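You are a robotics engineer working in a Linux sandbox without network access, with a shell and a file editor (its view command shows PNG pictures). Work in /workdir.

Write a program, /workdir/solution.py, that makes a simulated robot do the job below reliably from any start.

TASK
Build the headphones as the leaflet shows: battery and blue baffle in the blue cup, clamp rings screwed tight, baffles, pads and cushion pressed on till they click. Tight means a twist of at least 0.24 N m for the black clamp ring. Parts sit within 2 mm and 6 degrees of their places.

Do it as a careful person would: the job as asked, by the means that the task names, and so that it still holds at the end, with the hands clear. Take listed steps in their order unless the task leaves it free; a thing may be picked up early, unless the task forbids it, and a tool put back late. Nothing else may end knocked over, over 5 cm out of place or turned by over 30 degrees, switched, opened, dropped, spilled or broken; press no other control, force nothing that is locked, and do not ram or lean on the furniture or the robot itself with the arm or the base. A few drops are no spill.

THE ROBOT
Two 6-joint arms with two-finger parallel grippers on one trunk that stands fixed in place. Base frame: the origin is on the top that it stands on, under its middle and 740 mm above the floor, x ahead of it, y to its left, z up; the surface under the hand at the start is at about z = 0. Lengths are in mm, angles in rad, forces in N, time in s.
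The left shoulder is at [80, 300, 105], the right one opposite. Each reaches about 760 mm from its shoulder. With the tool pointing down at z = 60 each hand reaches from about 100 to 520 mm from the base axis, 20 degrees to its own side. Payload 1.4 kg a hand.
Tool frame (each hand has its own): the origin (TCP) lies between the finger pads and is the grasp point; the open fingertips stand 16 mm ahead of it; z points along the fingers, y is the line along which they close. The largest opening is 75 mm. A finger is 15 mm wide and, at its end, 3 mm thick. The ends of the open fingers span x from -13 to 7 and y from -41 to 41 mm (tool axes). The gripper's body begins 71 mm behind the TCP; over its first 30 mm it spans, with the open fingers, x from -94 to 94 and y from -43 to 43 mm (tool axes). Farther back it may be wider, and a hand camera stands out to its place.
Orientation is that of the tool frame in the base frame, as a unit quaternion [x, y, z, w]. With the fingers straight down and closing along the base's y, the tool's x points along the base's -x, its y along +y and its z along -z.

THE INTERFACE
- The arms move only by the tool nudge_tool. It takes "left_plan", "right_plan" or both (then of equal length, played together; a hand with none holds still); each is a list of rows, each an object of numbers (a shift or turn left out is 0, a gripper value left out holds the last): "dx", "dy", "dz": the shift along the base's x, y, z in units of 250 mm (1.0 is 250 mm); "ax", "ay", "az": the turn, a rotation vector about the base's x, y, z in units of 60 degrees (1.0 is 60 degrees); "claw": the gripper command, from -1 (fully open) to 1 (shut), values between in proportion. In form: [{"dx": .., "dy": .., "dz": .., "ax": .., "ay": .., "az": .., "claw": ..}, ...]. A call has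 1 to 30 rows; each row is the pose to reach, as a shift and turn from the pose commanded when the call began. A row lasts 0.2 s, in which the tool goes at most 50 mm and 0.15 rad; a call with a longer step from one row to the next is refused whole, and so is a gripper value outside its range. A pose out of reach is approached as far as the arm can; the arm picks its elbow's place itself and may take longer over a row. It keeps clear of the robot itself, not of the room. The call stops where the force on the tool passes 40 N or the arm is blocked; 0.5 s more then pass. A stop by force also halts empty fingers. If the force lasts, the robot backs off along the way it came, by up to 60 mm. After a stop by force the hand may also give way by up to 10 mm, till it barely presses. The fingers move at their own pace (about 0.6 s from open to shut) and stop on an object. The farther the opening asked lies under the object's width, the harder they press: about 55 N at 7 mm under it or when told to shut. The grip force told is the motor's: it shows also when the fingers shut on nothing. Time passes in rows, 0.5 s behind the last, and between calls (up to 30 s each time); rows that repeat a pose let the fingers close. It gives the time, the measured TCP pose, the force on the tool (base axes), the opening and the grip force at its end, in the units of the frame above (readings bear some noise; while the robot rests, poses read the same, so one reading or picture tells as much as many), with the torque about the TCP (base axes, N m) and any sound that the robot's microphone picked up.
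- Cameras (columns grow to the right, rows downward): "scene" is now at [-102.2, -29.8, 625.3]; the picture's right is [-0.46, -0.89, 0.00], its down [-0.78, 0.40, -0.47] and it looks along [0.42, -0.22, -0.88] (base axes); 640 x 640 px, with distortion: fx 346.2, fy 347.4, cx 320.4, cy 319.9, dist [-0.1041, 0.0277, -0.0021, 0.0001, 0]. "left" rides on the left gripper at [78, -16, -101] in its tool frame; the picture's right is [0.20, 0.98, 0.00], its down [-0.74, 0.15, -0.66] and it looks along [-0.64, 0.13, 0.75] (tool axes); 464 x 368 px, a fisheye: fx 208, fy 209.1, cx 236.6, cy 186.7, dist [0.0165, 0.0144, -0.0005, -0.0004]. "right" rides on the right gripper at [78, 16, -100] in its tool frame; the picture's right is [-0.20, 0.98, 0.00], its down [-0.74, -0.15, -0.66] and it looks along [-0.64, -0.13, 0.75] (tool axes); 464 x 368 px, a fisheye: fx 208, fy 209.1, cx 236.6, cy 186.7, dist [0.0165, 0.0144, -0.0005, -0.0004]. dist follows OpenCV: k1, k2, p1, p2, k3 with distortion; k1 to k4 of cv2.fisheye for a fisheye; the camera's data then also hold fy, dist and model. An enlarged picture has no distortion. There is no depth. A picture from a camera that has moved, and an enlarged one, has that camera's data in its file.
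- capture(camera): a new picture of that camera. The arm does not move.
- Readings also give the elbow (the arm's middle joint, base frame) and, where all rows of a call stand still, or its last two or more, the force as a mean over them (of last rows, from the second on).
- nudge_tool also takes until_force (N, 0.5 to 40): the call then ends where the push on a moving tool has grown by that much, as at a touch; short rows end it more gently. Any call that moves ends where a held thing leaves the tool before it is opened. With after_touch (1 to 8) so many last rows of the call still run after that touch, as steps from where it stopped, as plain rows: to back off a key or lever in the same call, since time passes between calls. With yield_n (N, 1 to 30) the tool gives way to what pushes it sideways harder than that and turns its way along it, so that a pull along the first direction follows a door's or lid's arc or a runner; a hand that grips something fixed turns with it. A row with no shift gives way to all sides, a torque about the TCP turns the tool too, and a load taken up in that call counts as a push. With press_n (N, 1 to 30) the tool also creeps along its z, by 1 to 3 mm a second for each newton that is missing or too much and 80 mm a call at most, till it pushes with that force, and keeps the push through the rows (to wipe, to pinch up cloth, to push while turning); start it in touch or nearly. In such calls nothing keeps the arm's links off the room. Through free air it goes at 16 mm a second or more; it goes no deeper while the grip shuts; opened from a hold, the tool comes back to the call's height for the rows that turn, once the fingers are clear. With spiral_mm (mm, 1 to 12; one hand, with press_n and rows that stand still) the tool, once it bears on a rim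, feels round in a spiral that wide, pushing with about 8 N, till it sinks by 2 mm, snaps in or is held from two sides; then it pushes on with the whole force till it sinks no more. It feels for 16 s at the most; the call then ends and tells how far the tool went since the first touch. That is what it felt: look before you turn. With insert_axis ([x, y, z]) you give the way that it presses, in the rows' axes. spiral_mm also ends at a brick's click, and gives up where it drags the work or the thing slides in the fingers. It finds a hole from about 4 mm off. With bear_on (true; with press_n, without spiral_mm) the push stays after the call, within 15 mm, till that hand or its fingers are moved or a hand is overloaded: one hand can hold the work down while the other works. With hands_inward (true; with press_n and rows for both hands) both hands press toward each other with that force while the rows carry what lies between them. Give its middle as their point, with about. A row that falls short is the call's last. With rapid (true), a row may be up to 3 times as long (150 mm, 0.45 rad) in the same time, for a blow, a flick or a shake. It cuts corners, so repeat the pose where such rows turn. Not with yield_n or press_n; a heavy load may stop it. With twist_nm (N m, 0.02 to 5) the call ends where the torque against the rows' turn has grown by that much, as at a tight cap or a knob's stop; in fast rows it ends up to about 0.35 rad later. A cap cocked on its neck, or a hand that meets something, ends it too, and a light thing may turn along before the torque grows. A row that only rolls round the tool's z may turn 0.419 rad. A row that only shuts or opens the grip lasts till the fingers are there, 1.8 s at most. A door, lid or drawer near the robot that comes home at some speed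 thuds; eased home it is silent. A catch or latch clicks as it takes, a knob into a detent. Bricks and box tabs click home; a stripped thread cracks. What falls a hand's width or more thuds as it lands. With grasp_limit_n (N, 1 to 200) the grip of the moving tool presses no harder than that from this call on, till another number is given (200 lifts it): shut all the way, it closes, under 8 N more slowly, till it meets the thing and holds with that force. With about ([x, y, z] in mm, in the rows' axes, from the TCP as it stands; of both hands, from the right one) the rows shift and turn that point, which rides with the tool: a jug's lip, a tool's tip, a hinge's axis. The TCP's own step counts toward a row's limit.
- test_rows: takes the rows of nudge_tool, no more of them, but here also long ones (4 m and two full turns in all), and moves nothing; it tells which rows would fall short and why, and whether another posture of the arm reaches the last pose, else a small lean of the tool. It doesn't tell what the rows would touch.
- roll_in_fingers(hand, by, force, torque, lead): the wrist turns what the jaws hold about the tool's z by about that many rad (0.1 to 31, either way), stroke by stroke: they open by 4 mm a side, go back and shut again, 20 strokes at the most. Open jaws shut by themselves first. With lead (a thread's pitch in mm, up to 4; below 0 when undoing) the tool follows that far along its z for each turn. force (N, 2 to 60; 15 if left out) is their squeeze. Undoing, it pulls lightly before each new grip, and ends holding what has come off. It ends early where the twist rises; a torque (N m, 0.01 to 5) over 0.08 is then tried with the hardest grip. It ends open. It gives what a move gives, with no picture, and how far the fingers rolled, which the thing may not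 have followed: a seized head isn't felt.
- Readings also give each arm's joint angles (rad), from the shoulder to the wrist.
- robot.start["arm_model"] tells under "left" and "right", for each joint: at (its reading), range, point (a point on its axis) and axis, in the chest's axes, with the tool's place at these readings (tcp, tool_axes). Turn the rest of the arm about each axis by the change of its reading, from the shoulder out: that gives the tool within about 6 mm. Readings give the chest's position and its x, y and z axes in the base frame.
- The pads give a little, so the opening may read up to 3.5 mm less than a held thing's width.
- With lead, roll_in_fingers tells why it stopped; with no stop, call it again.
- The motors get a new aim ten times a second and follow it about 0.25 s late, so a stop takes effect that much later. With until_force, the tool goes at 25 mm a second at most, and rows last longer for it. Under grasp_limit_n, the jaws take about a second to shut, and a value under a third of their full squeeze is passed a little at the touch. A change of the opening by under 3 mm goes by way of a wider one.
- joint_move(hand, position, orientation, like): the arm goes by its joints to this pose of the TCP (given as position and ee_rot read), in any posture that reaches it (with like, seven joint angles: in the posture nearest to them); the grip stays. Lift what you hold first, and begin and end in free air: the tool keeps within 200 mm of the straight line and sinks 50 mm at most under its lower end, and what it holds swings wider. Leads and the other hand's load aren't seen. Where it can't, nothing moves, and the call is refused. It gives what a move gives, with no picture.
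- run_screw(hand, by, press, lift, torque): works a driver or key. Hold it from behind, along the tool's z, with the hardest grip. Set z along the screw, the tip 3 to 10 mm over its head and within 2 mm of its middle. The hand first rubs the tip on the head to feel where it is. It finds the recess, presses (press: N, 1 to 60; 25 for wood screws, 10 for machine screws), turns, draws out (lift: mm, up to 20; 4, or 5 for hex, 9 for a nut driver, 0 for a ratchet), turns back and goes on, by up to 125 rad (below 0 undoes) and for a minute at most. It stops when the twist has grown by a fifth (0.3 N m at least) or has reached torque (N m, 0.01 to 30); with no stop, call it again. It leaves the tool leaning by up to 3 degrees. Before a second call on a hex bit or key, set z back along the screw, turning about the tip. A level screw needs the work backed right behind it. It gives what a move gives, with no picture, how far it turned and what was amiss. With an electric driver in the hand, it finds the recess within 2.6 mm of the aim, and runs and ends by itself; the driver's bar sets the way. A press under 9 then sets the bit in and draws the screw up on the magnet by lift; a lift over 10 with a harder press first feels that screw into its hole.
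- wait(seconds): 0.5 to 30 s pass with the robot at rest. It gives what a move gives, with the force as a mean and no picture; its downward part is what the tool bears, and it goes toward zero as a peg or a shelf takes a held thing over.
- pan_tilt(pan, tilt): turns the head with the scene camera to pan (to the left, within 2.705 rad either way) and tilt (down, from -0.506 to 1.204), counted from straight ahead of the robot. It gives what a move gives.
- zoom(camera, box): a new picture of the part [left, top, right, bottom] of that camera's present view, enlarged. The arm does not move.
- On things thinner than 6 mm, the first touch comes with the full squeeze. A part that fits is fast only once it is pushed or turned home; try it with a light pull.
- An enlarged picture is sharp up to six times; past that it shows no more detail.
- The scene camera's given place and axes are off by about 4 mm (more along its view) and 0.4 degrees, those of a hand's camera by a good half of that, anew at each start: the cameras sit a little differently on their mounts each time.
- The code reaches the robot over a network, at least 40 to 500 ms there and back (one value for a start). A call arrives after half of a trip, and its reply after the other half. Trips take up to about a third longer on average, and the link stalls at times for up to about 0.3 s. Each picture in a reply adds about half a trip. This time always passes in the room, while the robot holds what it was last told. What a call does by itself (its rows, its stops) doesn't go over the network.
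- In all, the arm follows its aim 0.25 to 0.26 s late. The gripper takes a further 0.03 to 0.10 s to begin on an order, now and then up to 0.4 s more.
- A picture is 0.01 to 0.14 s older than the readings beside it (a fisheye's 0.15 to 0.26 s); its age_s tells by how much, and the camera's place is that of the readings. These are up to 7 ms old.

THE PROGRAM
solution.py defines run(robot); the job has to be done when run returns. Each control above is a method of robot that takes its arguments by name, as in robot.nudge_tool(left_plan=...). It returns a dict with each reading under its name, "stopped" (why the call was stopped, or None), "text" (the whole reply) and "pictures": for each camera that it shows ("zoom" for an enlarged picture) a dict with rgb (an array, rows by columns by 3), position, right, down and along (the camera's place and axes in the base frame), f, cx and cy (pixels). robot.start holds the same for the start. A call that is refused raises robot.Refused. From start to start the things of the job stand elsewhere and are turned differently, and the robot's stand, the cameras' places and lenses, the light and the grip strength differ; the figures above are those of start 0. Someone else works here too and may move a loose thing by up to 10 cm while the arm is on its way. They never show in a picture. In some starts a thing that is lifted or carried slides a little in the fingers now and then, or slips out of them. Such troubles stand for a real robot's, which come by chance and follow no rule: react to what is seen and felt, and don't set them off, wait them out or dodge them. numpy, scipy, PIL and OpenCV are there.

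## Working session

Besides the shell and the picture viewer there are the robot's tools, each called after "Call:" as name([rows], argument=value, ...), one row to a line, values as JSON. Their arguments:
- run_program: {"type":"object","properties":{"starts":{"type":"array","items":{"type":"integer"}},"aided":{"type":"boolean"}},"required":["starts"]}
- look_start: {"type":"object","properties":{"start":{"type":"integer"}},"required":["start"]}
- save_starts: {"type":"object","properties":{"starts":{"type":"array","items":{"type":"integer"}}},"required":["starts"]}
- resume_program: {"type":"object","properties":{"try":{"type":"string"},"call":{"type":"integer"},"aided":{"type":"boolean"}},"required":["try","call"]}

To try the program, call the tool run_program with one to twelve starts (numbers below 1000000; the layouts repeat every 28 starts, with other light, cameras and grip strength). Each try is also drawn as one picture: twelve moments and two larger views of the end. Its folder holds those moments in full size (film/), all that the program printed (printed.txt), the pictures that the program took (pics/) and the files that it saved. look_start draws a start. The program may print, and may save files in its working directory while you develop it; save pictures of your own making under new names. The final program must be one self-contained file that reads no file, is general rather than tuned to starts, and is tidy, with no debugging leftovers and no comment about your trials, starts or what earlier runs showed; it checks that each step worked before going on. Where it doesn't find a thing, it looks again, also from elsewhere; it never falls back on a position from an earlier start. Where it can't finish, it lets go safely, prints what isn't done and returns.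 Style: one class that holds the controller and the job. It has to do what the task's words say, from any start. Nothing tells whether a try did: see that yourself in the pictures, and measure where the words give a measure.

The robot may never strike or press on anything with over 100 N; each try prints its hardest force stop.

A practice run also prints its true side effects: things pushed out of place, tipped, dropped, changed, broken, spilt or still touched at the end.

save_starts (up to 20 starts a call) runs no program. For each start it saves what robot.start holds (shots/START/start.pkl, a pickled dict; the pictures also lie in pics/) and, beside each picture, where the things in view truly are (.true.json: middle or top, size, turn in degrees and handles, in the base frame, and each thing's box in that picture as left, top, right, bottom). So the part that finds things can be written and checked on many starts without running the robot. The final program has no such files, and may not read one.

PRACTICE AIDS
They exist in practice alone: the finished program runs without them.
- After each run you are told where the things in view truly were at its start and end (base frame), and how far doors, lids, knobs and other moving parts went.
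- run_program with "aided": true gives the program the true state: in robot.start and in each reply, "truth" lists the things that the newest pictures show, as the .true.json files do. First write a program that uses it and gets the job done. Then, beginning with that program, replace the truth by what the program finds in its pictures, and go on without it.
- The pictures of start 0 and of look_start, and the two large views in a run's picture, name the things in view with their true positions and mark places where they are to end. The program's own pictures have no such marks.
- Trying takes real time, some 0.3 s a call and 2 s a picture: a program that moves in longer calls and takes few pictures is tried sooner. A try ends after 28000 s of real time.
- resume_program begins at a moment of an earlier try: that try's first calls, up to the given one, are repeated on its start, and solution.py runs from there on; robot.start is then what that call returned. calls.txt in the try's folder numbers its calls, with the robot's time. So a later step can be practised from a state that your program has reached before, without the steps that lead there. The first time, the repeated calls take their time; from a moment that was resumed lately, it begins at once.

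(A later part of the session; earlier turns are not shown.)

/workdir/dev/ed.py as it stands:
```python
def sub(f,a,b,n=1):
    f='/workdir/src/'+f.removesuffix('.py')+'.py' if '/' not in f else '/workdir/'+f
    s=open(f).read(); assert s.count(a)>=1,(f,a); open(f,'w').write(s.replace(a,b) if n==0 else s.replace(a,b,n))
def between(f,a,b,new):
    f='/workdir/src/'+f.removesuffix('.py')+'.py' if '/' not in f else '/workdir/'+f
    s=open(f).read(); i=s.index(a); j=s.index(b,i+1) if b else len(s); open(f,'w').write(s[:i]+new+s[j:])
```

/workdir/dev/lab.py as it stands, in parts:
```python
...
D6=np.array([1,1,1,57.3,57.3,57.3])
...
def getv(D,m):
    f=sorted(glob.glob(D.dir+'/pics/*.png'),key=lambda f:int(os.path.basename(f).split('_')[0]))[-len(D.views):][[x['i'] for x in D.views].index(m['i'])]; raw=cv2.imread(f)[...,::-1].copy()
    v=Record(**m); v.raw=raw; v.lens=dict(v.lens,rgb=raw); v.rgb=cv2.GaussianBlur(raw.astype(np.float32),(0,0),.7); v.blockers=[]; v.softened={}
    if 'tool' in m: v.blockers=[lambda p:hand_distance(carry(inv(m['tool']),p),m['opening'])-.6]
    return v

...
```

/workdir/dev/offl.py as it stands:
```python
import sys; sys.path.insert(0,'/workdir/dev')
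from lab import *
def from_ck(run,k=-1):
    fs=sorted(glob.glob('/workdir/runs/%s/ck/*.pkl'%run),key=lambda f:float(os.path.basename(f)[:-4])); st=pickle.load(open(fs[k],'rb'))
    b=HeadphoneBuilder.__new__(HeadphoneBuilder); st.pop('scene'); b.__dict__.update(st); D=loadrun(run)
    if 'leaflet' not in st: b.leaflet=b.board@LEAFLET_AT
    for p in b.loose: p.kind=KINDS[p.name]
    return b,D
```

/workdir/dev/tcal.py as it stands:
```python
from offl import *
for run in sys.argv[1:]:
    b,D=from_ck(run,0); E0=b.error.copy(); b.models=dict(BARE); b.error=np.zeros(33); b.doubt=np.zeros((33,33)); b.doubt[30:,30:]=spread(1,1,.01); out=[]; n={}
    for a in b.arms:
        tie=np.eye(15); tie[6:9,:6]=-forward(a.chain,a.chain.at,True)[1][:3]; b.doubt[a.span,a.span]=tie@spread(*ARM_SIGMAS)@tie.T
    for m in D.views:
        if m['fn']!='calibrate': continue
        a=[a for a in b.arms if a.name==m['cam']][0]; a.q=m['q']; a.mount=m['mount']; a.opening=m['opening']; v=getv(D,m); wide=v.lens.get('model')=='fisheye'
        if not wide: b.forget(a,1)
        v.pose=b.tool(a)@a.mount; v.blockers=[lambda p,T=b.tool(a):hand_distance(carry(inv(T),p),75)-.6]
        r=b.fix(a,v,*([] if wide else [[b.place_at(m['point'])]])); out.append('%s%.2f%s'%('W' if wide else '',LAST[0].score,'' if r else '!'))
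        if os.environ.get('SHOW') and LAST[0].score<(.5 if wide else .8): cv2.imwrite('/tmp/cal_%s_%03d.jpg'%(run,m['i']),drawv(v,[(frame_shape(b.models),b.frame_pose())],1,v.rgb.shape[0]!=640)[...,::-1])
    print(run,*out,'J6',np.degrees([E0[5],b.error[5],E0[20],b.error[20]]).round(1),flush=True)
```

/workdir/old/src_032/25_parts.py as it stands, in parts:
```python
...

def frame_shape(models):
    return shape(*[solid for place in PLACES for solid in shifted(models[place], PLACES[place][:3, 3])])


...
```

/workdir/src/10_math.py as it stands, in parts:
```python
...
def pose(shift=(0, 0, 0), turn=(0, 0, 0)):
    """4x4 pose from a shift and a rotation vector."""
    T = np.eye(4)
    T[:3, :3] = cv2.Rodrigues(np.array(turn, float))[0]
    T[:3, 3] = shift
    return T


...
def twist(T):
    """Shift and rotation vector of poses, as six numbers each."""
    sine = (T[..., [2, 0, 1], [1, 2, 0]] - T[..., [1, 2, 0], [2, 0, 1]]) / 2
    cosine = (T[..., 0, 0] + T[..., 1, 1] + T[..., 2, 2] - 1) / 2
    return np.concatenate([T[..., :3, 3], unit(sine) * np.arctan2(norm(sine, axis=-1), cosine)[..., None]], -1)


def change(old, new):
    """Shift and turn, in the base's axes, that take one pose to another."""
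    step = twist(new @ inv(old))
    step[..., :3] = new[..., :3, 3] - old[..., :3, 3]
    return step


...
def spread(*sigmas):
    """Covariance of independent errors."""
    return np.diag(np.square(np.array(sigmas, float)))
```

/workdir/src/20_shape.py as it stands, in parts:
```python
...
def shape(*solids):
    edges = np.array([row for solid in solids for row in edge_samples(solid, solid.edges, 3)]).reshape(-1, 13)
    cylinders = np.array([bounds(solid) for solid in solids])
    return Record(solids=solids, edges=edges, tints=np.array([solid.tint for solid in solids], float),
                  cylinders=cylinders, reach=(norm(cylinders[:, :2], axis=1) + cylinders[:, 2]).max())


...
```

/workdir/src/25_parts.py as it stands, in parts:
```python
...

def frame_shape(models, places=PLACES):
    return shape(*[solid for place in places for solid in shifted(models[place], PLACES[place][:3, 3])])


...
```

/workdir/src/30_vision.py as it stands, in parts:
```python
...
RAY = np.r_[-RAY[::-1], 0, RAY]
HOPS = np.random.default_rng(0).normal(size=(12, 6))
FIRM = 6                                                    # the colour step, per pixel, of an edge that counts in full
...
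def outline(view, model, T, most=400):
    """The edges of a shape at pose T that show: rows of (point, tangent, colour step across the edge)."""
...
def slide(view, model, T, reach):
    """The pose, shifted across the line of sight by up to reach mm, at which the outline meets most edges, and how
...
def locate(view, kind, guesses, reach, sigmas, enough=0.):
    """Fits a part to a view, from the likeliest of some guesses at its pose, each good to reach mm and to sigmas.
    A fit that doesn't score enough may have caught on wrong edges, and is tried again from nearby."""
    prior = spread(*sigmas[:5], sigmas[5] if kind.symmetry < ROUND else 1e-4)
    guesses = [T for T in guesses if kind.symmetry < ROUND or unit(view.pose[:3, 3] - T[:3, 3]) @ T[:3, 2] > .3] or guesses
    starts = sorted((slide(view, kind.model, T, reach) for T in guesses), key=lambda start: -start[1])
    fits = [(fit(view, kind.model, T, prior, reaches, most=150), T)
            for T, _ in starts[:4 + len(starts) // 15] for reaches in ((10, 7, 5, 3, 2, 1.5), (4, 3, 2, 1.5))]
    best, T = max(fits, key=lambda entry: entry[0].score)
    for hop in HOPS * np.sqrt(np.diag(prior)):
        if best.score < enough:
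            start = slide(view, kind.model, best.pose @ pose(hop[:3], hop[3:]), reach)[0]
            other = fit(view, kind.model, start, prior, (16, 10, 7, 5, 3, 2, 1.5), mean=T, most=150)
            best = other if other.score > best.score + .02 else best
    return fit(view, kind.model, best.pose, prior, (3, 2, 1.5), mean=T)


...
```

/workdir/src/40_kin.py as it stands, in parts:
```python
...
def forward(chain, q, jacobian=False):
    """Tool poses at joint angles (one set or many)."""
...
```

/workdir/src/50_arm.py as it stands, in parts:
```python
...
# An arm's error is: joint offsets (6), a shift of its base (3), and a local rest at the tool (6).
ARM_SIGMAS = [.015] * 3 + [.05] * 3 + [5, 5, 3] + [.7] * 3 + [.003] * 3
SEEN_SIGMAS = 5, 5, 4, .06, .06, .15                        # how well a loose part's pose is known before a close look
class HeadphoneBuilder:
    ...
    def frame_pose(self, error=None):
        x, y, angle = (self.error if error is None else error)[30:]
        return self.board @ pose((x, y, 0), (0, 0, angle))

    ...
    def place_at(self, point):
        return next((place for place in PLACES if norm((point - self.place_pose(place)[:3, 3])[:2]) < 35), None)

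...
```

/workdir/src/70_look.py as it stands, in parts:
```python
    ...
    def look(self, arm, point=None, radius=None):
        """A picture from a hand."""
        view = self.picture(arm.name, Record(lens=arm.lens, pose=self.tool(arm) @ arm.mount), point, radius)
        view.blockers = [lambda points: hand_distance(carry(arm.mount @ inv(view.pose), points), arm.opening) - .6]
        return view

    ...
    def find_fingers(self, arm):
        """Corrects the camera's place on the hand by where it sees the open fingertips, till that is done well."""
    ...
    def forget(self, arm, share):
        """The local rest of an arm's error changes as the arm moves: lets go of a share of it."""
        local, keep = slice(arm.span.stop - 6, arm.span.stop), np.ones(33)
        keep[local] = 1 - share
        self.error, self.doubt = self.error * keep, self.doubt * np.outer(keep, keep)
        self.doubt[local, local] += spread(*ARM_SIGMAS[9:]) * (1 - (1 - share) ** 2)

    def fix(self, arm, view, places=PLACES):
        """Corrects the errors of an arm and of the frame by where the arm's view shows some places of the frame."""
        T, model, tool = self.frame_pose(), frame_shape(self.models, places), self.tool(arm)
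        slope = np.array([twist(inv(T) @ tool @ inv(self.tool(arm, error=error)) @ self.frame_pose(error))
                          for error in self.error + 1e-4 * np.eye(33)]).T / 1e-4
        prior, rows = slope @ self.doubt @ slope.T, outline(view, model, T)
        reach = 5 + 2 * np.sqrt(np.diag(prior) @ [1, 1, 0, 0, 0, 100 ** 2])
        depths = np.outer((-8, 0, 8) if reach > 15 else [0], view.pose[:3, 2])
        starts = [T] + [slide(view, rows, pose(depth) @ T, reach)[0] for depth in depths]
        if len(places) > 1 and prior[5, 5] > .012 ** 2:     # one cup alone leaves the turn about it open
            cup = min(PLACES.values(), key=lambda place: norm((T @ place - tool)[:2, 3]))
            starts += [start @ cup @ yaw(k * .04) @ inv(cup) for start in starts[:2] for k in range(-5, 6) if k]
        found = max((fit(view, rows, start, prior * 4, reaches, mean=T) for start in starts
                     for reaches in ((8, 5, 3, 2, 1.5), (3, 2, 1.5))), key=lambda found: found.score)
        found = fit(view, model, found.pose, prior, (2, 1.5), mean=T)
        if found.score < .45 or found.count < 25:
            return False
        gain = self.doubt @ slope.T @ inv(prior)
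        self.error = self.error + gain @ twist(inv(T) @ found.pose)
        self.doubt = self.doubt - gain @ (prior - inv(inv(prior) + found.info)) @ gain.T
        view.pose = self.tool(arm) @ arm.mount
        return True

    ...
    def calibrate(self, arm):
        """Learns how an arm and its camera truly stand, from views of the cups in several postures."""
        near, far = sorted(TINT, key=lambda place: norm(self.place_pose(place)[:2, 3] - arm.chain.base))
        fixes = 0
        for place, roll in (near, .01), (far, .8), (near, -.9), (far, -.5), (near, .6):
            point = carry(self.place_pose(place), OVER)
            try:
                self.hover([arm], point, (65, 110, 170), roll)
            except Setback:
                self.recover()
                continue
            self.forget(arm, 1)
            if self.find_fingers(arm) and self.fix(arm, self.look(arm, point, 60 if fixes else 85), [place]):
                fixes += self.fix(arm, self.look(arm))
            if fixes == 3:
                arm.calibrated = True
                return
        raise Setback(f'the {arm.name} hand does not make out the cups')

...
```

View /tmp/a.png

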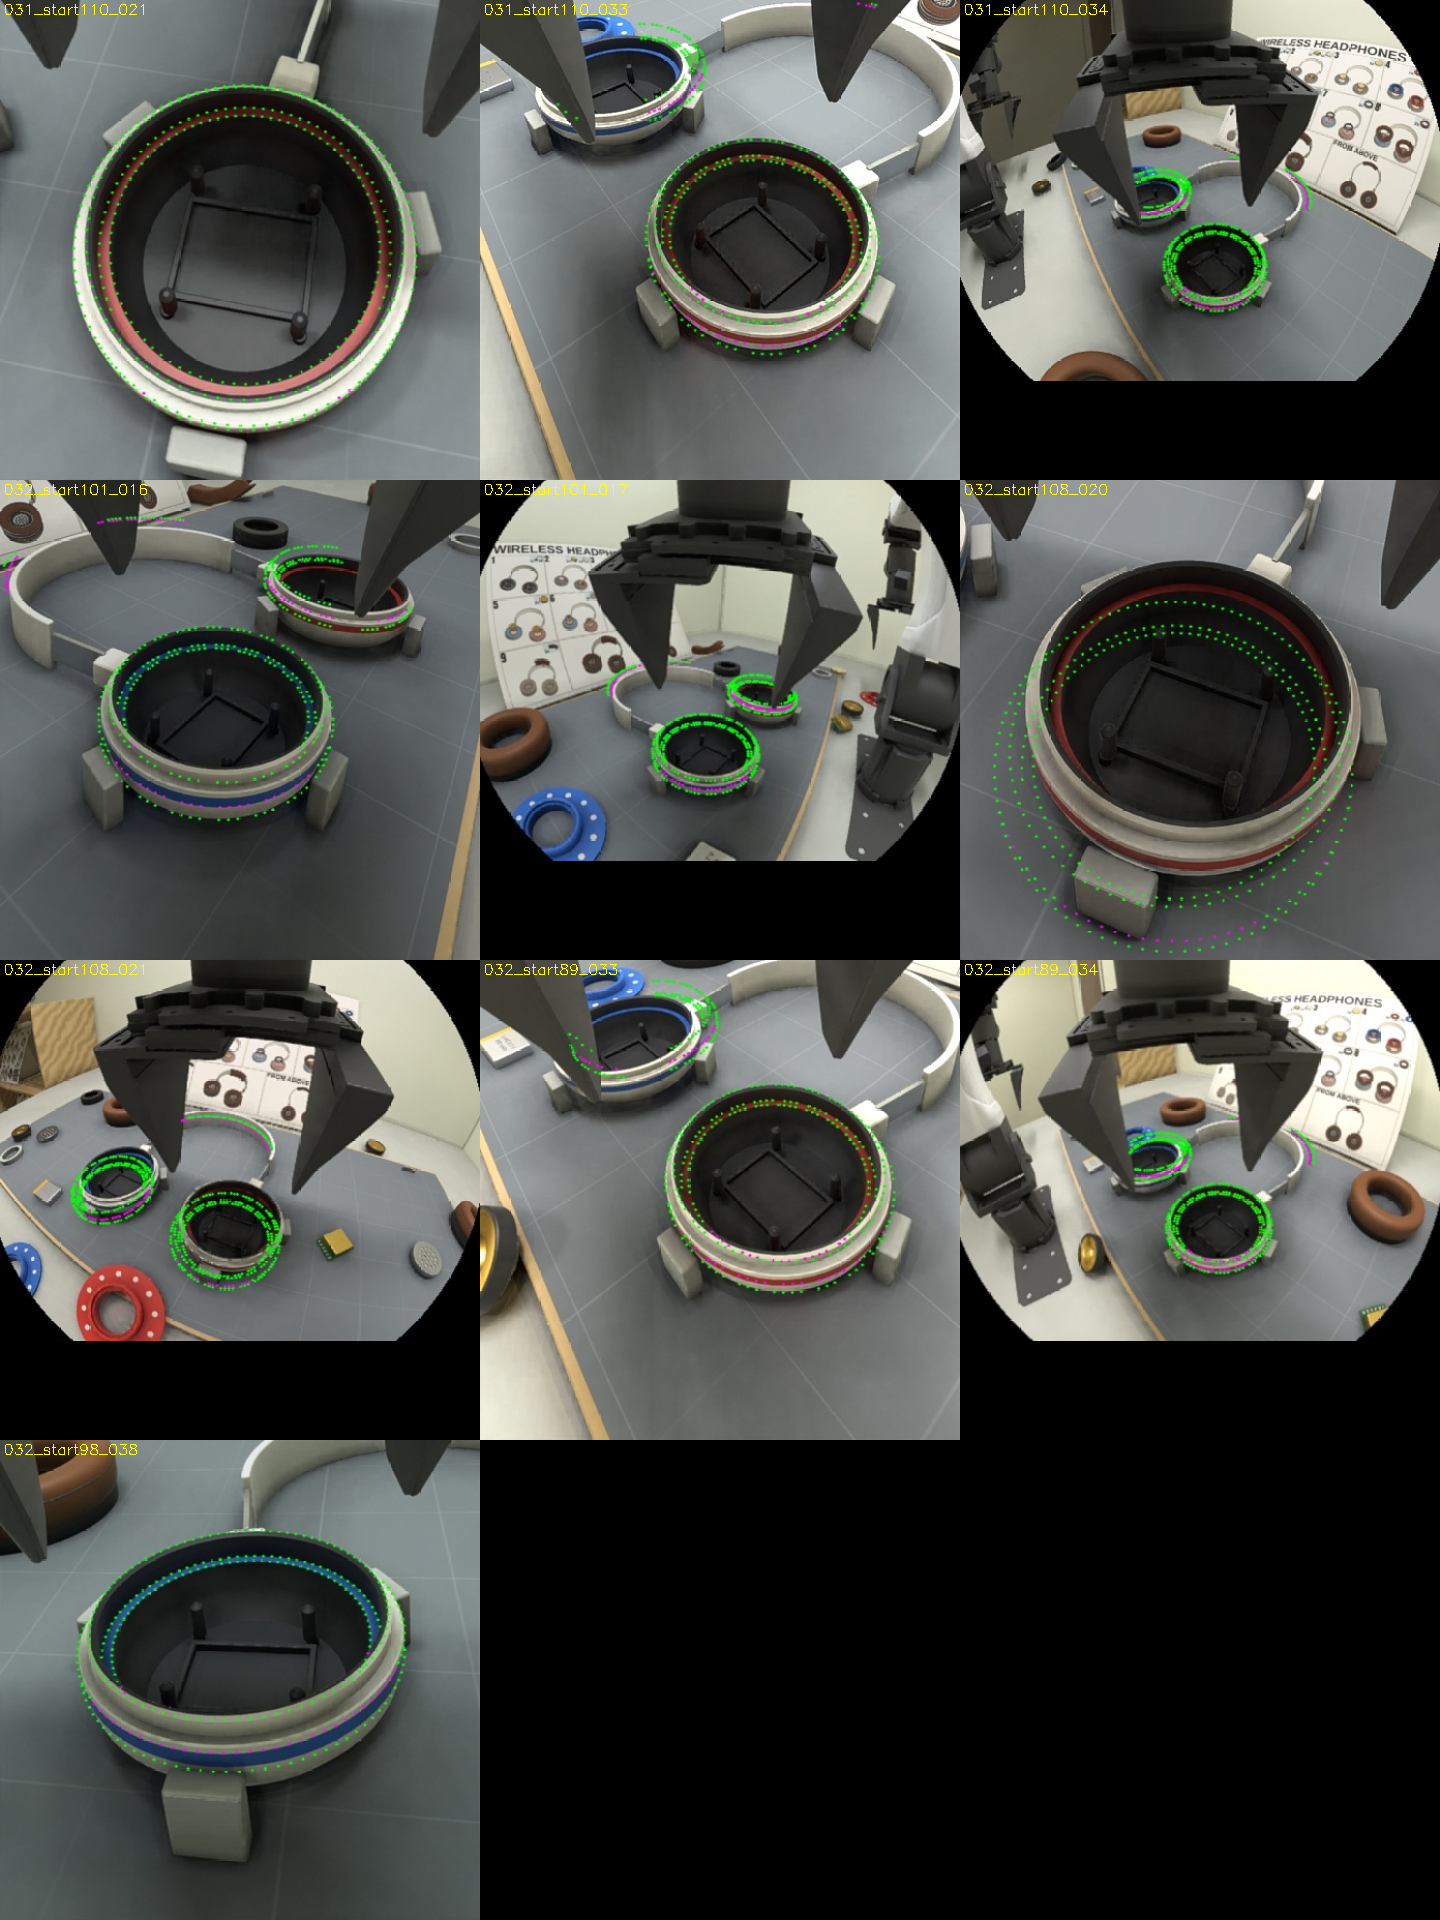

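```bash
cd /workdir && export PYTHONPATH=$PYTHONPATH:dev; cat > /tmp/e.py <<'E'
from ed import *
between('70_look','    def fix(self','        gain = self.doubt','''    def fix(self, arm, view, places=PLACES, enough=.45):
        """Corrects the errors of an arm and of the frame by where the arm's view shows some places of the frame.
        Tells whether that fit scored enough."""
        T, model, tool = self.frame_pose(), frame_shape(self.models, places), self.tool(arm)
        slope = np.array([twist(inv(T) @ tool @ inv(self.tool(arm, error=error)) @ self.frame_pose(error))
                          for error in self.error + 1e-4 * np.eye(33)]).T / 1e-4
        prior, rows = slope @ self.doubt @ slope.T, outline(view, model, T)

        def best(starts):
            return max((fit(view, rows, start, prior * 4, reaches, mean=T) for start in starts
                        for reaches in ((8, 5, 3, 2, 1.5), (3, 2, 1.5))), key=lambda found: found.score)

        reach = 5 + 2 * np.sqrt(np.diag(prior) @ [1, 1, 0, 0, 0, 100 ** 2])
        depths = np.outer((-8, 0, 8) if reach > 15 else [0], view.pose[:3, 2])
        found = best([T] + [slide(view, rows, pose(depth) @ T, reach)[0] for depth in depths])
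        if found.score < enough + .1:       # it may have caught on neighbouring edges
            hops = np.r_[HOPS, -HOPS] @ np.linalg.cholesky(prior).T * 1.5
            found = best([found.pose] + [slide(view, rows, T @ pose(hop[:3], hop[3:]), reach + 12)[0] for hop in hops])
        if len(places) > 1 and prior[5, 5] > .012 ** 2:     # one cup alone leaves the turn about it open
            cup = min(PLACES.values(), key=lambda place: norm((T @ place - tool)[:2, 3]))
            found = best([found.pose @ cup @ yaw(k * .03) @ inv(cup) for k in range(-7, 8)])
        found = fit(view, model, found.pose, prior, (2, 1.5), mean=T)
        if found.score < enough or found.count < 25:
            return False
''')
sub('70_look','60 if fixes else 85), [place]):','60 if fixes else 85), [place], .75):')
sub('dev/tcal.py',"[[b.place_at(m['point'])]]","[[b.place_at(m['point'])],.75]")
sub('dev/tcal.py',"    print(run,*out,'J6',np.degrees([E0[5],b.error[5],E0[20],b.error[20]]).round(1)","    print(run,*out,'\\n      ',*[np.degrees(e[k:k+6]).round(1) for k in (0,15) for e in (E0,b.error) if os.environ.get('E')]")
E
python3 /tmp/e.py; export OMP_NUM_THREADS=1; time (ls runs | grep -E '^03[12]' | xargs -P 2 -n 6 python3 dev/tcal.py | grep start); E=1 python3 dev/tcal.py 032_start108 031_start108 031_start95 032_start95
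```

```text
031_start87 0.92 W0.77 0.96 W0.73 0.91 W0.68 0.87 W0.71 0.88 W0.68 0.94 W0.61 
031_start100 0.89 W0.63 0.81 W0.60 0.92 W0.60 0.94 W0.70 0.96 W0.73 0.94 W0.65 
031_start89 0.93 W0.83 0.94 W0.71 0.94 W0.75 0.91 W0.43! 0.98 W0.55 0.93 W0.53 
031_start91 0.85 W0.69 0.90 W0.62 0.95 W0.66 0.92 W0.81 0.92 W0.77 0.96 W0.75 
031_start101 0.95 W0.67 0.99 W0.66 0.94 W0.61 0.93 W0.76 0.94 W0.66 0.97 W0.65 
031_start105 0.90 W0.79 0.98 W0.69 0.92 W0.73 0.92 W0.79 0.89 W0.74 0.95 W0.70 
031_start95 0.86 0.96 0.86 W0.54 0.94 W0.56 0.94 W0.50 0.95 W0.76 0.95 W0.74 0.95 W0.71 
031_start96 0.95 W0.75 0.91 W0.69 0.94 W0.68 0.89 W0.75 0.97 W0.64 0.91 W0.58 
031_start98 0.95 W0.79 0.89 W0.68 0.94 W0.59 0.89 W0.67 0.97 W0.65 0.91 W0.62 
031_start108 0.92 W0.72 0.40! W0.78 0.96 W0.78 0.92 W0.74 0.96 W0.71 0.97 W0.77 
032_start100 0.88 W0.64 0.83 W0.58 0.93 W0.64 0.95 W0.71 0.96 W0.74 0.95 W0.65 
031_start110 0.85 W0.72 0.91 W0.76 0.96 W0.75 0.92 W0.63 0.97 W0.59 0.91 W0.72 
032_start101 0.94 W0.64 0.98 W0.69 0.93 W0.58 0.94 W0.75 0.94 W0.66 0.96 W0.63 
031_start86 0.92 W0.75 0.94 W0.66 0.92 W0.72 0.87 W0.75 0.97 W0.62 0.93 W0.60 
032_start105 0.90 W0.82 0.98 W0.68 0.93 W0.74 0.94 W0.81 0.89 W0.73 0.95 W0.69 
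032_start86 0.96 W0.79 0.92 W0.63 0.93 W0.71 0.88 W0.79 0.89 W0.70 0.97 W0.72 
032_start87 0.91 W0.79 0.96 W0.71 0.92 W0.64 0.87 W0.72 0.88 W0.70 0.93 W0.61 
032_start108 0.90 W0.68 0.37! W0.77 0.95 W0.80 0.91 W0.72 0.97 W0.70 0.97 W0.77 
032_start89 0.93 W0.83 0.93 W0.72 0.94 W0.74 0.91 W0.41! 0.97 W0.56 0.93 W0.54 
032_start90 0.96 W0.73 0.89 W0.68 0.93 W0.66 0.91 W0.71 0.86 W0.61 0.96 W0.66 
032_start110 0.87 W0.73 0.91 W0.76 0.94 W0.75 0.93 0.98 W0.66 0.95 W0.58 0.93 W0.73 
032_start44 0.92 W0.81 0.94 W0.75 0.96 W0.79 0.92 W0.69 0.96 W0.64 0.91 W0.55 
032_start95 0.85 0.95 W0.53 0.95 W0.50 0.95 W0.56 0.95 W0.78 0.97 W0.71 0.97 W0.69 
032_start98 0.95 W0.79 0.91 W0.67 0.96 W0.68 0.90 W0.66 0.98 W0.62 0.90 W0.63 
032_start108 0.90 W0.68 0.37! W0.77 0.95 W0.80 0.91 W0.72 0.97 W0.70 0.97 W0.77 
       [ 0.8 -0.4  0.6  2.3 -1.6  1.5] [-2.5  2.6 -1.4  1.2 -1.6  5.8] [-0.3  0.4 -0.4  3.   1.6  1.9] [-0.7  0.2 -0.4  3.2  1.6  2.3]
031_start108 0.92 W0.72 0.40! W0.78 0.96 W0.78 0.92 W0.74 0.96 W0.71 0.97 W0.77 
       [ 0.8 -0.3  0.7  2.1 -1.6  1.7] [-2.6  2.7 -1.4  1.  -1.6  5.7] [-0.3  0.5 -0.3  2.8  1.6  2. ] [-0.7  0.2 -0.4  3.1  1.7  2.3]
031_start95 0.86 0.96 0.86 W0.54 0.94 W0.56 0.94 W0.50 0.95 W0.76 0.95 W0.74 0.95 W0.71 
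       [ 1.3 -0.4  0.5  3.5  4.   0.8] [ 0.6  0.8 -0.2  2.9  3.6  0.4] [ 0.6 -0.2  0.4 -1.2  2.1  1.3] [ 1.  -0.3  0.5 -1.4  2.1 -2. ]
032_start95 0.85 0.95 W0.53 0.95 W0.50 0.95 W0.56 0.95 W0.78 0.97 W0.71 0.97 W0.69 
       [0.6 0.7 0.5 2.5 3.7 0.1] [ 0.7  0.5 -0.4  3.6  3.7  0.1] [ 0.9 -0.4  0.8 -1.5  2.1 -2.1] [ 1.  -0.4  0.5 -1.3  2.  -1.9]
real	1m9.462s
user	2m5.529s
sys	0m4.146s
```

```bash
cd /workdir && export PYTHONPATH=$PYTHONPATH:dev; cat > /tmp/a.py <<'E'
from offl import *
from scipy.optimize import least_squares
run='032_start108'; b,D=from_ck(run,0); a=b.arms[0]; model=frame_shape(BARE); obs=[]
print('mount',a.mount[:3,3], [m['mount'][:3,3] for m in D.views if m['cam']=='left'][0])
for m in [m for m in D.views if m['cam']=='left' and m['fn'] in('calibrate','watch') and m['lens'].get('model')=='fisheye'][:7]:
    v=getv(D,m); v.pose=m['fixed']; T=m['frame']; rows=outline(v,model,T); cup=min(PLACES.values(),key=lambda p:norm((T@p-m['tool'])[:2,3]))
    P=spread(20,20,20,.1,.1,.2); st=[slide(v,rows,T@cup@yaw(k*.03)@inv(cup),12)[0] for k in range(-7,8)]
    f=max((fit(v,model,s,P) for s in st),key=lambda f:f.score)
    C=b.board@inv(f.pose)@v.pose; tool=C@inv(m['mount']); R=forward(a.chain,m['q'])
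    print(m['i'],'%.2f'%f.score,m['q'].round(2),(change(R,tool)*D6).round(1)); obs.append((m['q'],tool))
def res(x):
    return np.concatenate([change(pose(x[6:9])@forward(a.chain,q+x[:6]),T)*[1,1,1,150,150,150] for q,T in obs]+[x[:6]/.05,x[6:9]/20])
s=least_squares(res,np.zeros(9)); print(np.degrees(s.x[:6]).round(1),s.x[6:].round(1)); print(res(s.x)[:-9].reshape(-1,6).round(1))
print(-forward(a.chain,a.chain.at,True)[1][:3]@s.x[:6], a.chain.at)
E
python3 /tmp/a.py
```

```text
mount [ 72.96 -16.75 -97.42] [  78.44  -15.79 -100.64]
17 0.86 [ 0.64  0.2   1.63  1.31  1.56 -0.14] [-7.2 13.9  0.8  0.7  2.4  9.8]
21 0.84 [0.98 0.33 1.44 1.18 1.8  0.95] [-1.9 17.  -5.8 -0.4  2.4  8.9]
25 0.84 [ 0.79  0.15  1.68  1.28  1.61 -0.8 ] [-10.6  19.8  -2.3   0.5   2.5   9.4]
71 0.83 [ 0.79  0.23  1.88  1.01  1.61 -0.79] [-9.2 21.9 -2.4  0.5  2.5  9.7]
103 0.86 [ 0.69  0.22  1.6   1.28  1.6  -0.11] [-7.3 14.4 -0.9  0.3  2.5  9.5]
117 0.86 [ 0.79  0.23  1.87  1.02  1.61 -0.82] [-8.9 21.9 -2.5  0.5  2.5  9.7]
149 0.86 [ 0.68  0.21  1.6   1.28  1.59 -0.12] [-7.  14.4 -0.8  0.5  2.6  9.4]
[-0.5  1.1 -0.7  2.1 -1.2  9. ] [ 2.  17.4 -0.1]
[[ 0.2 -0.8  1.3 -0.1 -0.9  0.6]
 [-1.1  1.6 -1.9  1.7 -0.1 -0.3]
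 [-1.1 -0.7 -0.1 -0.4 -0.1 -0.2]
 [ 0.6  1.  -0.1 -0.5  0.1  0.6]
 [ 0.1 -0.9  0.5 -0.3 -0.4  0. ]
 [ 0.9  0.8 -0.2 -0.5  0.2  0.6]
 [ 0.4 -0.8  0.5  0.1 -0.5 -0.2]]
[5.76 7.26 1.64] [-0.    0.44  1.33  1.39  1.56  0.  ]
```

```bash
cd /workdir && export PYTHONPATH=$PYTHONPATH:dev; cat > /tmp/e.py <<'E'
from ed import *
sub('50_arm',"ARM_SIGMAS = [.015] * 3 + [.05] * 3 + [5, 5, 3]","ARM_SIGMAS = [.015] * 3 + [.065] * 3 + [7, 7, 4]")
sub('dev/tcal.py',"    for m in D.views:\n        if m['fn']!='calibrate': continue\n","    V=[m for m in D.views if m['fn']=='calibrate']\n    for k in range(len(V)-1):\n        if V[k]['point'] is not None and V[k+1]['point'] is None and V[k+1]['i']>V[k]['i']: V[k],V[k+1]=V[k+1],V[k]\n    last=None\n    for m in V:\n")
sub('dev/tcal.py',"if not wide: b.forget(a,1)","b.forget(a,.3 if last is not None and norm(last-m['q'])<.01 else 1); last=m['q']")
E
python3 /tmp/e.py; export OMP_NUM_THREADS=1; time (ls runs | grep -E '^03[12]' | xargs -P 2 -n 6 python3 dev/tcal.py | grep start); E=1 python3 dev/tcal.py 032_start108 031_start108 031_start95 032_start95 031_start89
```

```text
031_start87 W0.82 0.92 W0.81 0.97 W0.81 0.91 W0.77 0.86 W0.77 0.87 W0.75 0.95 
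031_start100 W0.68 0.88 W0.69 0.80 W0.74 0.91 W0.80 0.95 W0.84 0.96 W0.82 0.94 
031_start89 W0.89 0.92 W0.85 0.93 W0.84 0.93 W0.35! 0.92 W0.68 0.99 W0.69 0.93 
031_start101 W0.34! 0.74! W0.79 0.99 W0.73 0.94 W0.79 0.94 W0.73 0.92 W0.73 0.96 
031_start91 W0.77 0.85 W0.84 0.89 W0.81 0.94 W0.85 0.91 W0.88 0.92 W0.85 0.96 
031_start105 W0.84 0.90 W0.85 0.98 W0.84 0.92 W0.81 0.91 W0.85 0.88 W0.83 0.96 
031_start95 0.87 0.95 W0.68 0.81 W0.74 0.92 W0.67 0.95 W0.90 0.95 W0.86 0.95 W0.83 0.95 
031_start108 W0.86 0.92 W0.81 0.90 W0.82 0.96 W0.85 0.90 W0.83 0.96 W0.86 0.97 
031_start96 W0.79 0.96 W0.82 0.91 W0.81 0.93 W0.78 0.89 W0.72 0.96 W0.78 0.91 
031_start98 W0.85 0.95 W0.79 0.89 W0.81 0.95 W0.77 0.90 W0.73 0.97 W0.77 0.92 
031_start110 W0.76 0.85 W0.80 0.91 W0.80 0.96 W0.34! 0.91 W0.77 0.98 W0.82 0.91 
032_start100 W0.70 0.87 W0.69 0.82 W0.76 0.92 W0.82 0.95 W0.85 0.96 W0.81 0.95 
031_start86 W0.78 0.90 W0.82 0.94 W0.89 0.92 W0.80 0.87 W0.73 0.97 W0.77 0.93 
032_start86 W0.82 0.95 W0.70 0.92 W0.81 0.93 W0.65 0.84 W0.77 0.89 W0.79 0.96 
032_start101 W0.36! 0.65! W0.78 0.99 W0.74 0.93 W0.79 0.96 W0.73 0.91 W0.75 0.95 
032_start87 W0.81 0.90 W0.82 0.96 W0.81 0.92 W0.78 0.87 W0.77 0.87 W0.75 0.93 
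032_start105 W0.85 0.90 W0.84 0.98 W0.85 0.93 W0.85 0.92 W0.84 0.88 W0.83 0.96 
032_start108 W0.86 0.92 W0.82 0.92 W0.83 0.96 W0.86 0.90 W0.85 0.97 W0.85 0.97 
032_start89 W0.86 0.92 W0.85 0.94 W0.83 0.92 W0.36! 0.92 W0.69 0.97 W0.68 0.93 
032_start90 W0.77 0.95 W0.79 0.89 W0.80 0.93 W0.73 0.89 W0.72 0.87 W0.74 0.95 
032_start95 0.86 W0.65 0.97 W0.67 0.93 W0.72 0.95 W0.88 0.94 W0.83 0.96 W0.81 0.97 
032_start110 W0.79 0.86 W0.79 0.91 W0.79 0.95 0.59! W0.77 0.98 W0.74 0.96 W0.81 0.92 
032_start98 W0.86 0.96 W0.79 0.91 W0.80 0.95 W0.79 0.91 W0.74 0.98 W0.78 0.91 
032_start44 W0.83 0.93 W0.83 0.93 W0.86 0.97 W0.84 0.90 W0.78 0.96 W0.82 0.91 
032_start108 W0.86 0.92 W0.82 0.92 W0.83 0.96 W0.86 0.90 W0.85 0.97 W0.85 0.97 
       [ 0.8 -0.4  0.6  2.3 -1.6  1.5] [ 0.2  1.  -0.9  2.7 -1.2  9. ] [-0.3  0.4 -0.4  3.   1.6  1.9] [-0.6  0.8  0.   2.1  1.7  2.2]
031_start108 W0.86 0.92 W0.81 0.90 W0.82 0.96 W0.85 0.90 W0.83 0.96 W0.86 0.97 
       [ 0.8 -0.3  0.7  2.1 -1.6  1.7] [ 0.2  1.  -0.9  2.6 -1.2  9. ] [-0.3  0.5 -0.3  2.8  1.6  2. ] [-0.5  0.9  0.1  2.   1.7  2.1]
031_start95 0.87 0.95 W0.68 0.81 W0.74 0.92 W0.67 0.95 W0.90 0.95 W0.86 0.95 W0.83 0.95 
       [ 1.3 -0.4  0.5  3.5  4.   0.8] [ 0.4  0.7 -0.1  2.9  3.6  0.4] [ 0.6 -0.2  0.4 -1.2  2.1  1.3] [ 0.3 -0.7 -0.1 -0.6  2.1 -3. ]
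032_start95 0.86 W0.65 0.97 W0.67 0.93 W0.72 0.95 W0.88 0.94 W0.83 0.96 W0.81 0.97 
       [0.6 0.7 0.5 2.5 3.7 0.1] [ 0.4  0.6 -0.6  3.5  3.8  0.3] [ 0.9 -0.4  0.8 -1.5  2.1 -2.1] [ 0.2 -0.7 -0.1 -0.5  2.1 -3. ]
031_start89 W0.89 0.92 W0.85 0.93 W0.84 0.93 W0.35! 0.92 W0.68 0.99 W0.69 0.93 
       [-0.6 -0.7 -1.  -3.1  0.7 -0.4] [-0.4 -0.6 -0.1 -4.1  0.6 -0. ] [-0.   0.7 -0.3 -3.8 -0.5  3.6] [-0.4  1.1 -0.6 -4.  -0.3  4.1]
real	1m12.716s
user	2m15.626s
sys	0m6.421s
```

```bash
cd /workdir && export PYTHONPATH=$PYTHONPATH:dev; cat > /tmp/e.py <<'E'
from ed import *
between('70_look','    def fix(self','        gain = self.doubt','''    def fix(self, arm, view, enough=.45):
        """Corrects the errors of an arm and of the frame by where the arm's view shows the frame, if that fit scores
        enough.  Tells whether it does."""
        T, model, tool = self.frame_pose(), frame_shape(self.models), self.tool(arm)
        slope = np.array([twist(inv(T) @ tool @ inv(self.tool(arm, error=error)) @ self.frame_pose(error))
                          for error in self.error + 1e-4 * np.eye(33)]).T / 1e-4
        prior, rows = slope @ self.doubt @ slope.T, outline(view, model, T)
        reach = 5 + 2 * np.sqrt(np.diag(prior) @ [1, 1, 0, 0, 0, 100 ** 2])

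        def best(first, others, reach):
            return max((fit(view, rows, start, prior * 4, reaches, mean=T)
                        for start in [first] + [slide(view, rows, other, reach)[0] for other in others]
                        for reaches in ((8, 5, 3, 2, 1.5), (3, 2, 1.5))), key=lambda found: found.score)

        cup = min(PLACES.values(), key=lambda place: norm((T @ place - tool)[:2, 3]))
        angles = np.arange(-6, 7) / 30 if prior[5, 5] > .015 ** 2 else [0]
        depths = np.outer((-9, 0, 9) if reach > 15 else [0], view.pose[:3, 2])
        found = best(T, [pose(depth) @ T @ cup @ yaw(angle) @ inv(cup) for depth in depths for angle in angles], reach)
        if found.score < enough + .05:      # it may have caught on neighbouring edges
            hops = np.r_[HOPS, -HOPS] @ np.linalg.cholesky(prior).T
            found = best(found.pose, [T @ pose(hop[:3], hop[3:]) for hop in hops], reach + 10)
        found = fit(view, model, found.pose, prior, (2, 1.5), mean=T)
        if found.score < enough or found.count < 25:
            return False
''')
between('70_look','            if self.find_fingers(arm) and','            if fixes == 3','''            if self.find_fingers(arm) and self.fix(arm, self.look(arm), .55):
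                self.forget(arm, .3)
                fixes += self.fix(arm, self.look(arm, point, 60), .72)
''')
sub('25_parts','''def frame_shape(models, places=PLACES):
    return shape(*[solid for place in places for''','''def frame_shape(models):
    return shape(*[solid for place in PLACES for''')
sub('dev/tcal.py',"*([] if wide else [[b.place_at(m['point'])],.75])",".55 if wide else .72")
E
python3 /tmp/e.py; export OMP_NUM_THREADS=1; time (ls runs | grep -E '^03[12]' | xargs -P 2 -n 6 python3 dev/tcal.py | grep start)
```

```text
031_start87 W0.82 0.92 W0.81 0.97 W0.81 0.92 W0.78 0.86 W0.78 0.87 W0.75 0.93 
031_start100 W0.68 0.86 W0.71 0.81 W0.74 0.90 W0.80 0.89 W0.83 0.94 W0.82 0.94 
031_start89 W0.89 0.92 W0.87 0.93 W0.85 0.93 W0.75 0.86 W0.67 0.92 W0.70 0.91 
031_start101 W0.36! 0.93 W0.79 0.98 W0.73 0.95 W0.78 0.93 W0.74 0.92 W0.74 0.96 
031_start91 W0.60 0.77 W0.56 0.90 W0.67 0.95 W0.85 0.90 W0.88 0.92 W0.85 0.96 
031_start105 W0.85 0.88 W0.85 0.98 W0.84 0.93 W0.82 0.91 W0.85 0.88 W0.83 0.96 
031_start95 0.80 0.92 W0.68 0.77 W0.72 0.93 W0.66 0.94 W0.90 0.93 W0.87 0.96 W0.83 0.95 
031_start108 W0.86 0.94 W0.81 0.90 W0.81 0.96 W0.62 0.75 W0.51! 0.95 W0.57 0.73 
031_start96 W0.85 0.94 W0.82 0.91 W0.81 0.93 W0.79 0.88 W0.73 0.97 W0.78 0.92 
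031_start110 W0.77 0.87 W0.80 0.90 W0.80 0.95 W0.84 0.88 W0.75 0.84 W0.82 0.92 
031_start98 W0.83 0.94 W0.79 0.89 W0.81 0.94 W0.77 0.91 W0.73 0.97 W0.77 0.92 
031_start86 W0.78 0.90 W0.82 0.93 W0.89 0.92 W0.64 0.80 W0.67 0.96 W0.68 0.87 
032_start100 W0.70 0.86 W0.70 0.82 W0.76 0.90 W0.83 0.88 W0.84 0.95 W0.82 0.95 
032_start86 W0.84 0.95 W0.69 0.92 W0.81 0.93 W0.67 0.80 W0.68 0.89 W0.72 0.96 
032_start87 W0.81 0.90 W0.82 0.96 W0.81 0.93 W0.78 0.87 W0.78 0.87 W0.75 0.93 
032_start101 W0.36! 0.93 W0.78 0.98 W0.75 0.94 W0.79 0.95 W0.74 0.92 W0.75 0.96 
032_start89 W0.86 0.91 W0.87 0.93 W0.84 0.94 W0.76 0.85 W0.65 0.90 W0.66 0.90 
032_start105 W0.85 0.90 W0.84 0.98 W0.85 0.94 W0.84 0.93 W0.85 0.88 W0.83 0.96 
032_start90 W0.77 0.94 W0.79 0.90 W0.79 0.93 W0.74 0.88 W0.70 0.87 W0.74 0.94 
032_start108 W0.86 0.91 W0.82 0.90 W0.83 0.96 W0.63 0.81 W0.79 0.97 W0.78 0.96 
032_start95 0.80 W0.64 0.93 W0.67 0.94 W0.71 0.95 W0.88 0.93 W0.84 0.96 W0.81 0.98 
032_start110 W0.80 0.88 W0.80 0.91 W0.78 0.96 0.90 W0.75 0.92 W0.76 0.95 W0.81 0.92 
032_start98 W0.84 0.94 W0.79 0.90 W0.80 0.95 W0.78 0.90 W0.73 0.97 W0.79 0.91 
032_start44 W0.83 0.94 W0.84 0.93 W0.88 0.98 W0.84 0.89 W0.76 0.92 W0.83 0.93 
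real	2m49.570s
user	5m5.996s
sys	0m17.409s
```

```bash
cd /workdir && export PYTHONPATH=$PYTHONPATH:dev; cat > /tmp/e.py <<'E'
from ed import *
between('70_look','        def best(first','        found = fit(view, model, found.pose, prior, (2','''        def best(first, others, reach):
            return max((fit(view, rows, start, prior * 4, reaches, mean=T)
                        for start in [first] + [slide(view, rows, other, reach)[0] for other in others]
                        for reaches in ((8, 5, 3, 2, 1.5), (3, 2, 1.5))), key=lambda found: found.score)

        found = best(T, [T], reach)
        for hops in HOPS @ np.linalg.cholesky(prior).T:
            if found.score < enough + .1:   # it may have caught on neighbouring edges
                starts = [found.pose if found.score > .4 else T][0] @ np.array([pose(hop[:3], hop[3:]) for hop in hops])
                found = best(found.pose, starts, reach + 10)
''')
sub('30_vision','HOPS = np.random.default_rng(0).normal(size=(12, 6))','HOPS = np.random.default_rng(0).normal(size=(4, 12, 6))')
sub('30_vision','for hop in HOPS * np.sqrt','for hop in HOPS[0] * np.sqrt')
sub('dev/tcal.py',".55 if wide else .72",".62 if wide else .75")
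E
python3 /tmp/e.py; export OMP_NUM_THREADS=1; time (ls runs | grep -E '^03[12]' | xargs -P 2 -n 6 python3 dev/tcal.py | grep start)
```

```text
031_start87 W0.83 0.92 W0.82 0.97 W0.81 0.92 W0.78 0.87 W0.78 0.87 W0.76 0.93 
031_start100 W0.67 0.87 W0.70 0.81 W0.74 0.90 W0.81 0.88 W0.84 0.94 W0.81 0.94 
031_start89 W0.89 0.92 W0.86 0.93 W0.85 0.94 W0.74 0.86 W0.67 0.92 W0.70 0.92 
031_start91 W0.77 0.88 W0.83 0.89 W0.82 0.94 W0.85 0.90 W0.88 0.91 W0.85 0.96 
031_start101 W0.73 0.93 W0.80 0.98 W0.74 0.95 W0.79 0.93 W0.74 0.92 W0.72 0.96 
031_start105 W0.85 0.88 W0.85 0.98 W0.84 0.93 W0.82 0.91 W0.85 0.88 W0.83 0.96 
031_start108 W0.86 0.94 W0.81 0.90 W0.82 0.96 W0.85 0.89 W0.83 0.95 W0.86 0.97 
031_start95 0.79 0.92 W0.68 0.77 W0.72 0.92 W0.66 0.94 W0.90 0.93 W0.87 0.96 W0.83 0.95 
031_start110 W0.77 0.86 W0.80 0.91 W0.80 0.96 W0.84 0.88 W0.77 0.84 W0.82 0.92 
031_start96 W0.79 0.96 W0.83 0.91 W0.81 0.93 W0.76 0.88 W0.72 0.97 W0.78 0.92 
031_start98 W0.83 0.93 W0.79 0.89 W0.81 0.94 W0.78 0.90 W0.73 0.97 W0.77 0.91 
031_start86 W0.78 0.90 W0.82 0.93 W0.89 0.92 W0.63 0.80 W0.65 0.96 W0.68 0.86 
032_start86 W0.83 0.94 W0.70 0.93 W0.81 0.92 W0.85 0.89 W0.83 0.89 W0.80 0.97 
032_start100 W0.70 0.85 W0.70 0.82 W0.75 0.91 W0.82 0.88 W0.84 0.94 W0.81 0.95 
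032_start87 W0.81 0.91 W0.82 0.96 W0.82 0.93 W0.78 0.87 W0.77 0.87 W0.75 0.93 
032_start101 W0.74 0.94 W0.79 0.98 W0.75 0.94 W0.78 0.96 W0.74 0.92 W0.75 0.95 
032_start89 W0.85 0.91 W0.87 0.93 W0.83 0.94 W0.76 0.86 W0.66 0.90 W0.66 0.90 
032_start105 W0.85 0.90 W0.85 0.98 W0.85 0.94 W0.85 0.92 W0.84 0.88 W0.84 0.95 
032_start90 W0.78 0.93 W0.79 0.89 W0.79 0.93 W0.73 0.88 W0.70 0.86 W0.75 0.95 
032_start108 W0.85 0.91 W0.82 0.90 W0.84 0.96 W0.86 0.91 W0.85 0.97 W0.85 0.97 
032_start110 W0.80 0.87 W0.79 0.92 W0.79 0.95 0.40! W0.77 0.94 W0.75 0.95 W0.80 0.92 
032_start95 0.79 W0.64 0.92 W0.67 0.94 W0.70 0.94 W0.88 0.93 W0.83 0.96 W0.81 0.97 
032_start44 W0.84 0.93 W0.85 0.93 W0.88 0.97 W0.84 0.89 W0.77 0.92 W0.83 0.93 
032_start98 W0.81 0.93 W0.78 0.92 W0.79 0.95 W0.79 0.91 W0.73 0.98 W0.78 0.91 
real	2m9.960s
user	3m52.125s
sys	0m12.837s
```

```bash
cd /workdir && export PYTHONPATH=$PYTHONPATH:dev; for s in 98 91 105 95 101 96 86 89 100 110; do awk '/STEP/{st=$4 $5} / fix /{print st,$4,$7,$8}' runs/031_start$s/log.txt; done | python3 -c "
import sys,collections,numpy as np
d=collections.defaultdict(list)
for l in sys.stdin:
    a=l.split(); d[a[0],a[1]].append(float(a[2]))
for k,v in d.items(): print(k,len(v),np.percentile(v,[0,10,50,90]).round(2),sum(x<.55 for x in v),sum(x<.45 for x in v))
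"; grep -h "STEP\|END" runs/031_start96/log.txt | cut -c1-60
```

```text
('preparecpu', 'c') 62 [0.35 0.82 0.92 0.96] 2 2
('preparecpu', 'W') 60 [0.43 0.55 0.66 0.76] 6 1
('assemblebattery', 'W') 13 [0.35 0.54 0.82 0.85] 2 1
('assemblebattery', 'c') 54 [0.78 0.82 0.88 0.93] 0 0
('assemblemodule', 'W') 11 [0.67 0.77 0.83 0.89] 0 0
('assemblemodule', 'c') 47 [0.84 0.86 0.9  0.94] 0 0
('assemblefelt', 'W') 25 [0.73 0.74 0.81 0.87] 0 0
('assemblefelt', 'c') 107 [0.75 0.83 0.88 0.94] 0 0
('assembleblue', 'W') 14 [0.65 0.75 0.82 0.86] 0 0
('assembleblue', 'c') 25 [0.73 0.78 0.82 0.9 ] 0 0
('assemblered', 'W') 10 [0.58 0.72 0.76 0.79] 0 0
('assemblered', 'c') 20 [0.78 0.82 0.88 0.92] 0 0
('assembledriver', 'W') 22 [0.64 0.75 0.78 0.83] 0 0
('assembledriver', 'c') 93 [0.78 0.83 0.89 0.93] 0 0
('assemblegrille', 'W') 20 [0.68 0.78 0.82 0.85] 0 0
('assemblegrille', 'c') 87 [0.8  0.84 0.87 0.92] 0 0
('assemblering', 'W') 20 [0.68 0.78 0.83 0.87] 0 0
('assemblering', 'c') 73 [0.81 0.85 0.9  0.95] 0 0
('screwred', 'W') 20 [0.73 0.74 0.8  0.82] 0 0
('screwred', 'c') 84 [0.77 0.79 0.84 0.9 ] 0 0
('screwblue', 'W') 20 [0.73 0.76 0.8  0.82] 0 0
('screwblue', 'c') 86 [0.76 0.79 0.83 0.87] 0 0
('assemblepad', 'W') 20 [0.63 0.67 0.75 0.79] 0 0
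('assemblepad', 'c') 41 [0.62 0.65 0.73 0.83] 0 0
('assemblecushion', 'W') 24 [0.14 0.76 0.84 0.9 ] 1 1
('assemblecushion', 'c') 24 [0.27 0.84 0.94 0.98] 1 1
[0 0] STEP prepare cpu 1
[54 113] STEP assemble battery blue cpu 42
[80 155] STEP assemble module red cpu 45
[107 202] STEP assemble felt red cpu 47
[156 292] STEP assemble felt blue cpu 55
[189 359] STEP assemble blue baffle blue cpu 58
[232 437] STEP assemble red baffle red cpu 65
[258 486] STEP assemble driver red cpu 67
[285 532] STEP assemble driver blue cpu 70
[343 628] STEP assemble grille blue cpu 87
[369 671] STEP assemble grille red cpu 89
[402 733] STEP assemble ring red cpu 93
[427 779] STEP screw red cpu 95
[508 948] STEP assemble ring blue cpu 99
[534 996] STEP screw blue cpu 102
[605 1145] STEP assemble pad blue cpu 107
[628 1186] STEP assemble pad red cpu 109
[656 1242] STEP assemble cushion band cpu 111
[711 1361] STEP withdraw cpu 134
[714 1371] END cpu 134 []
```

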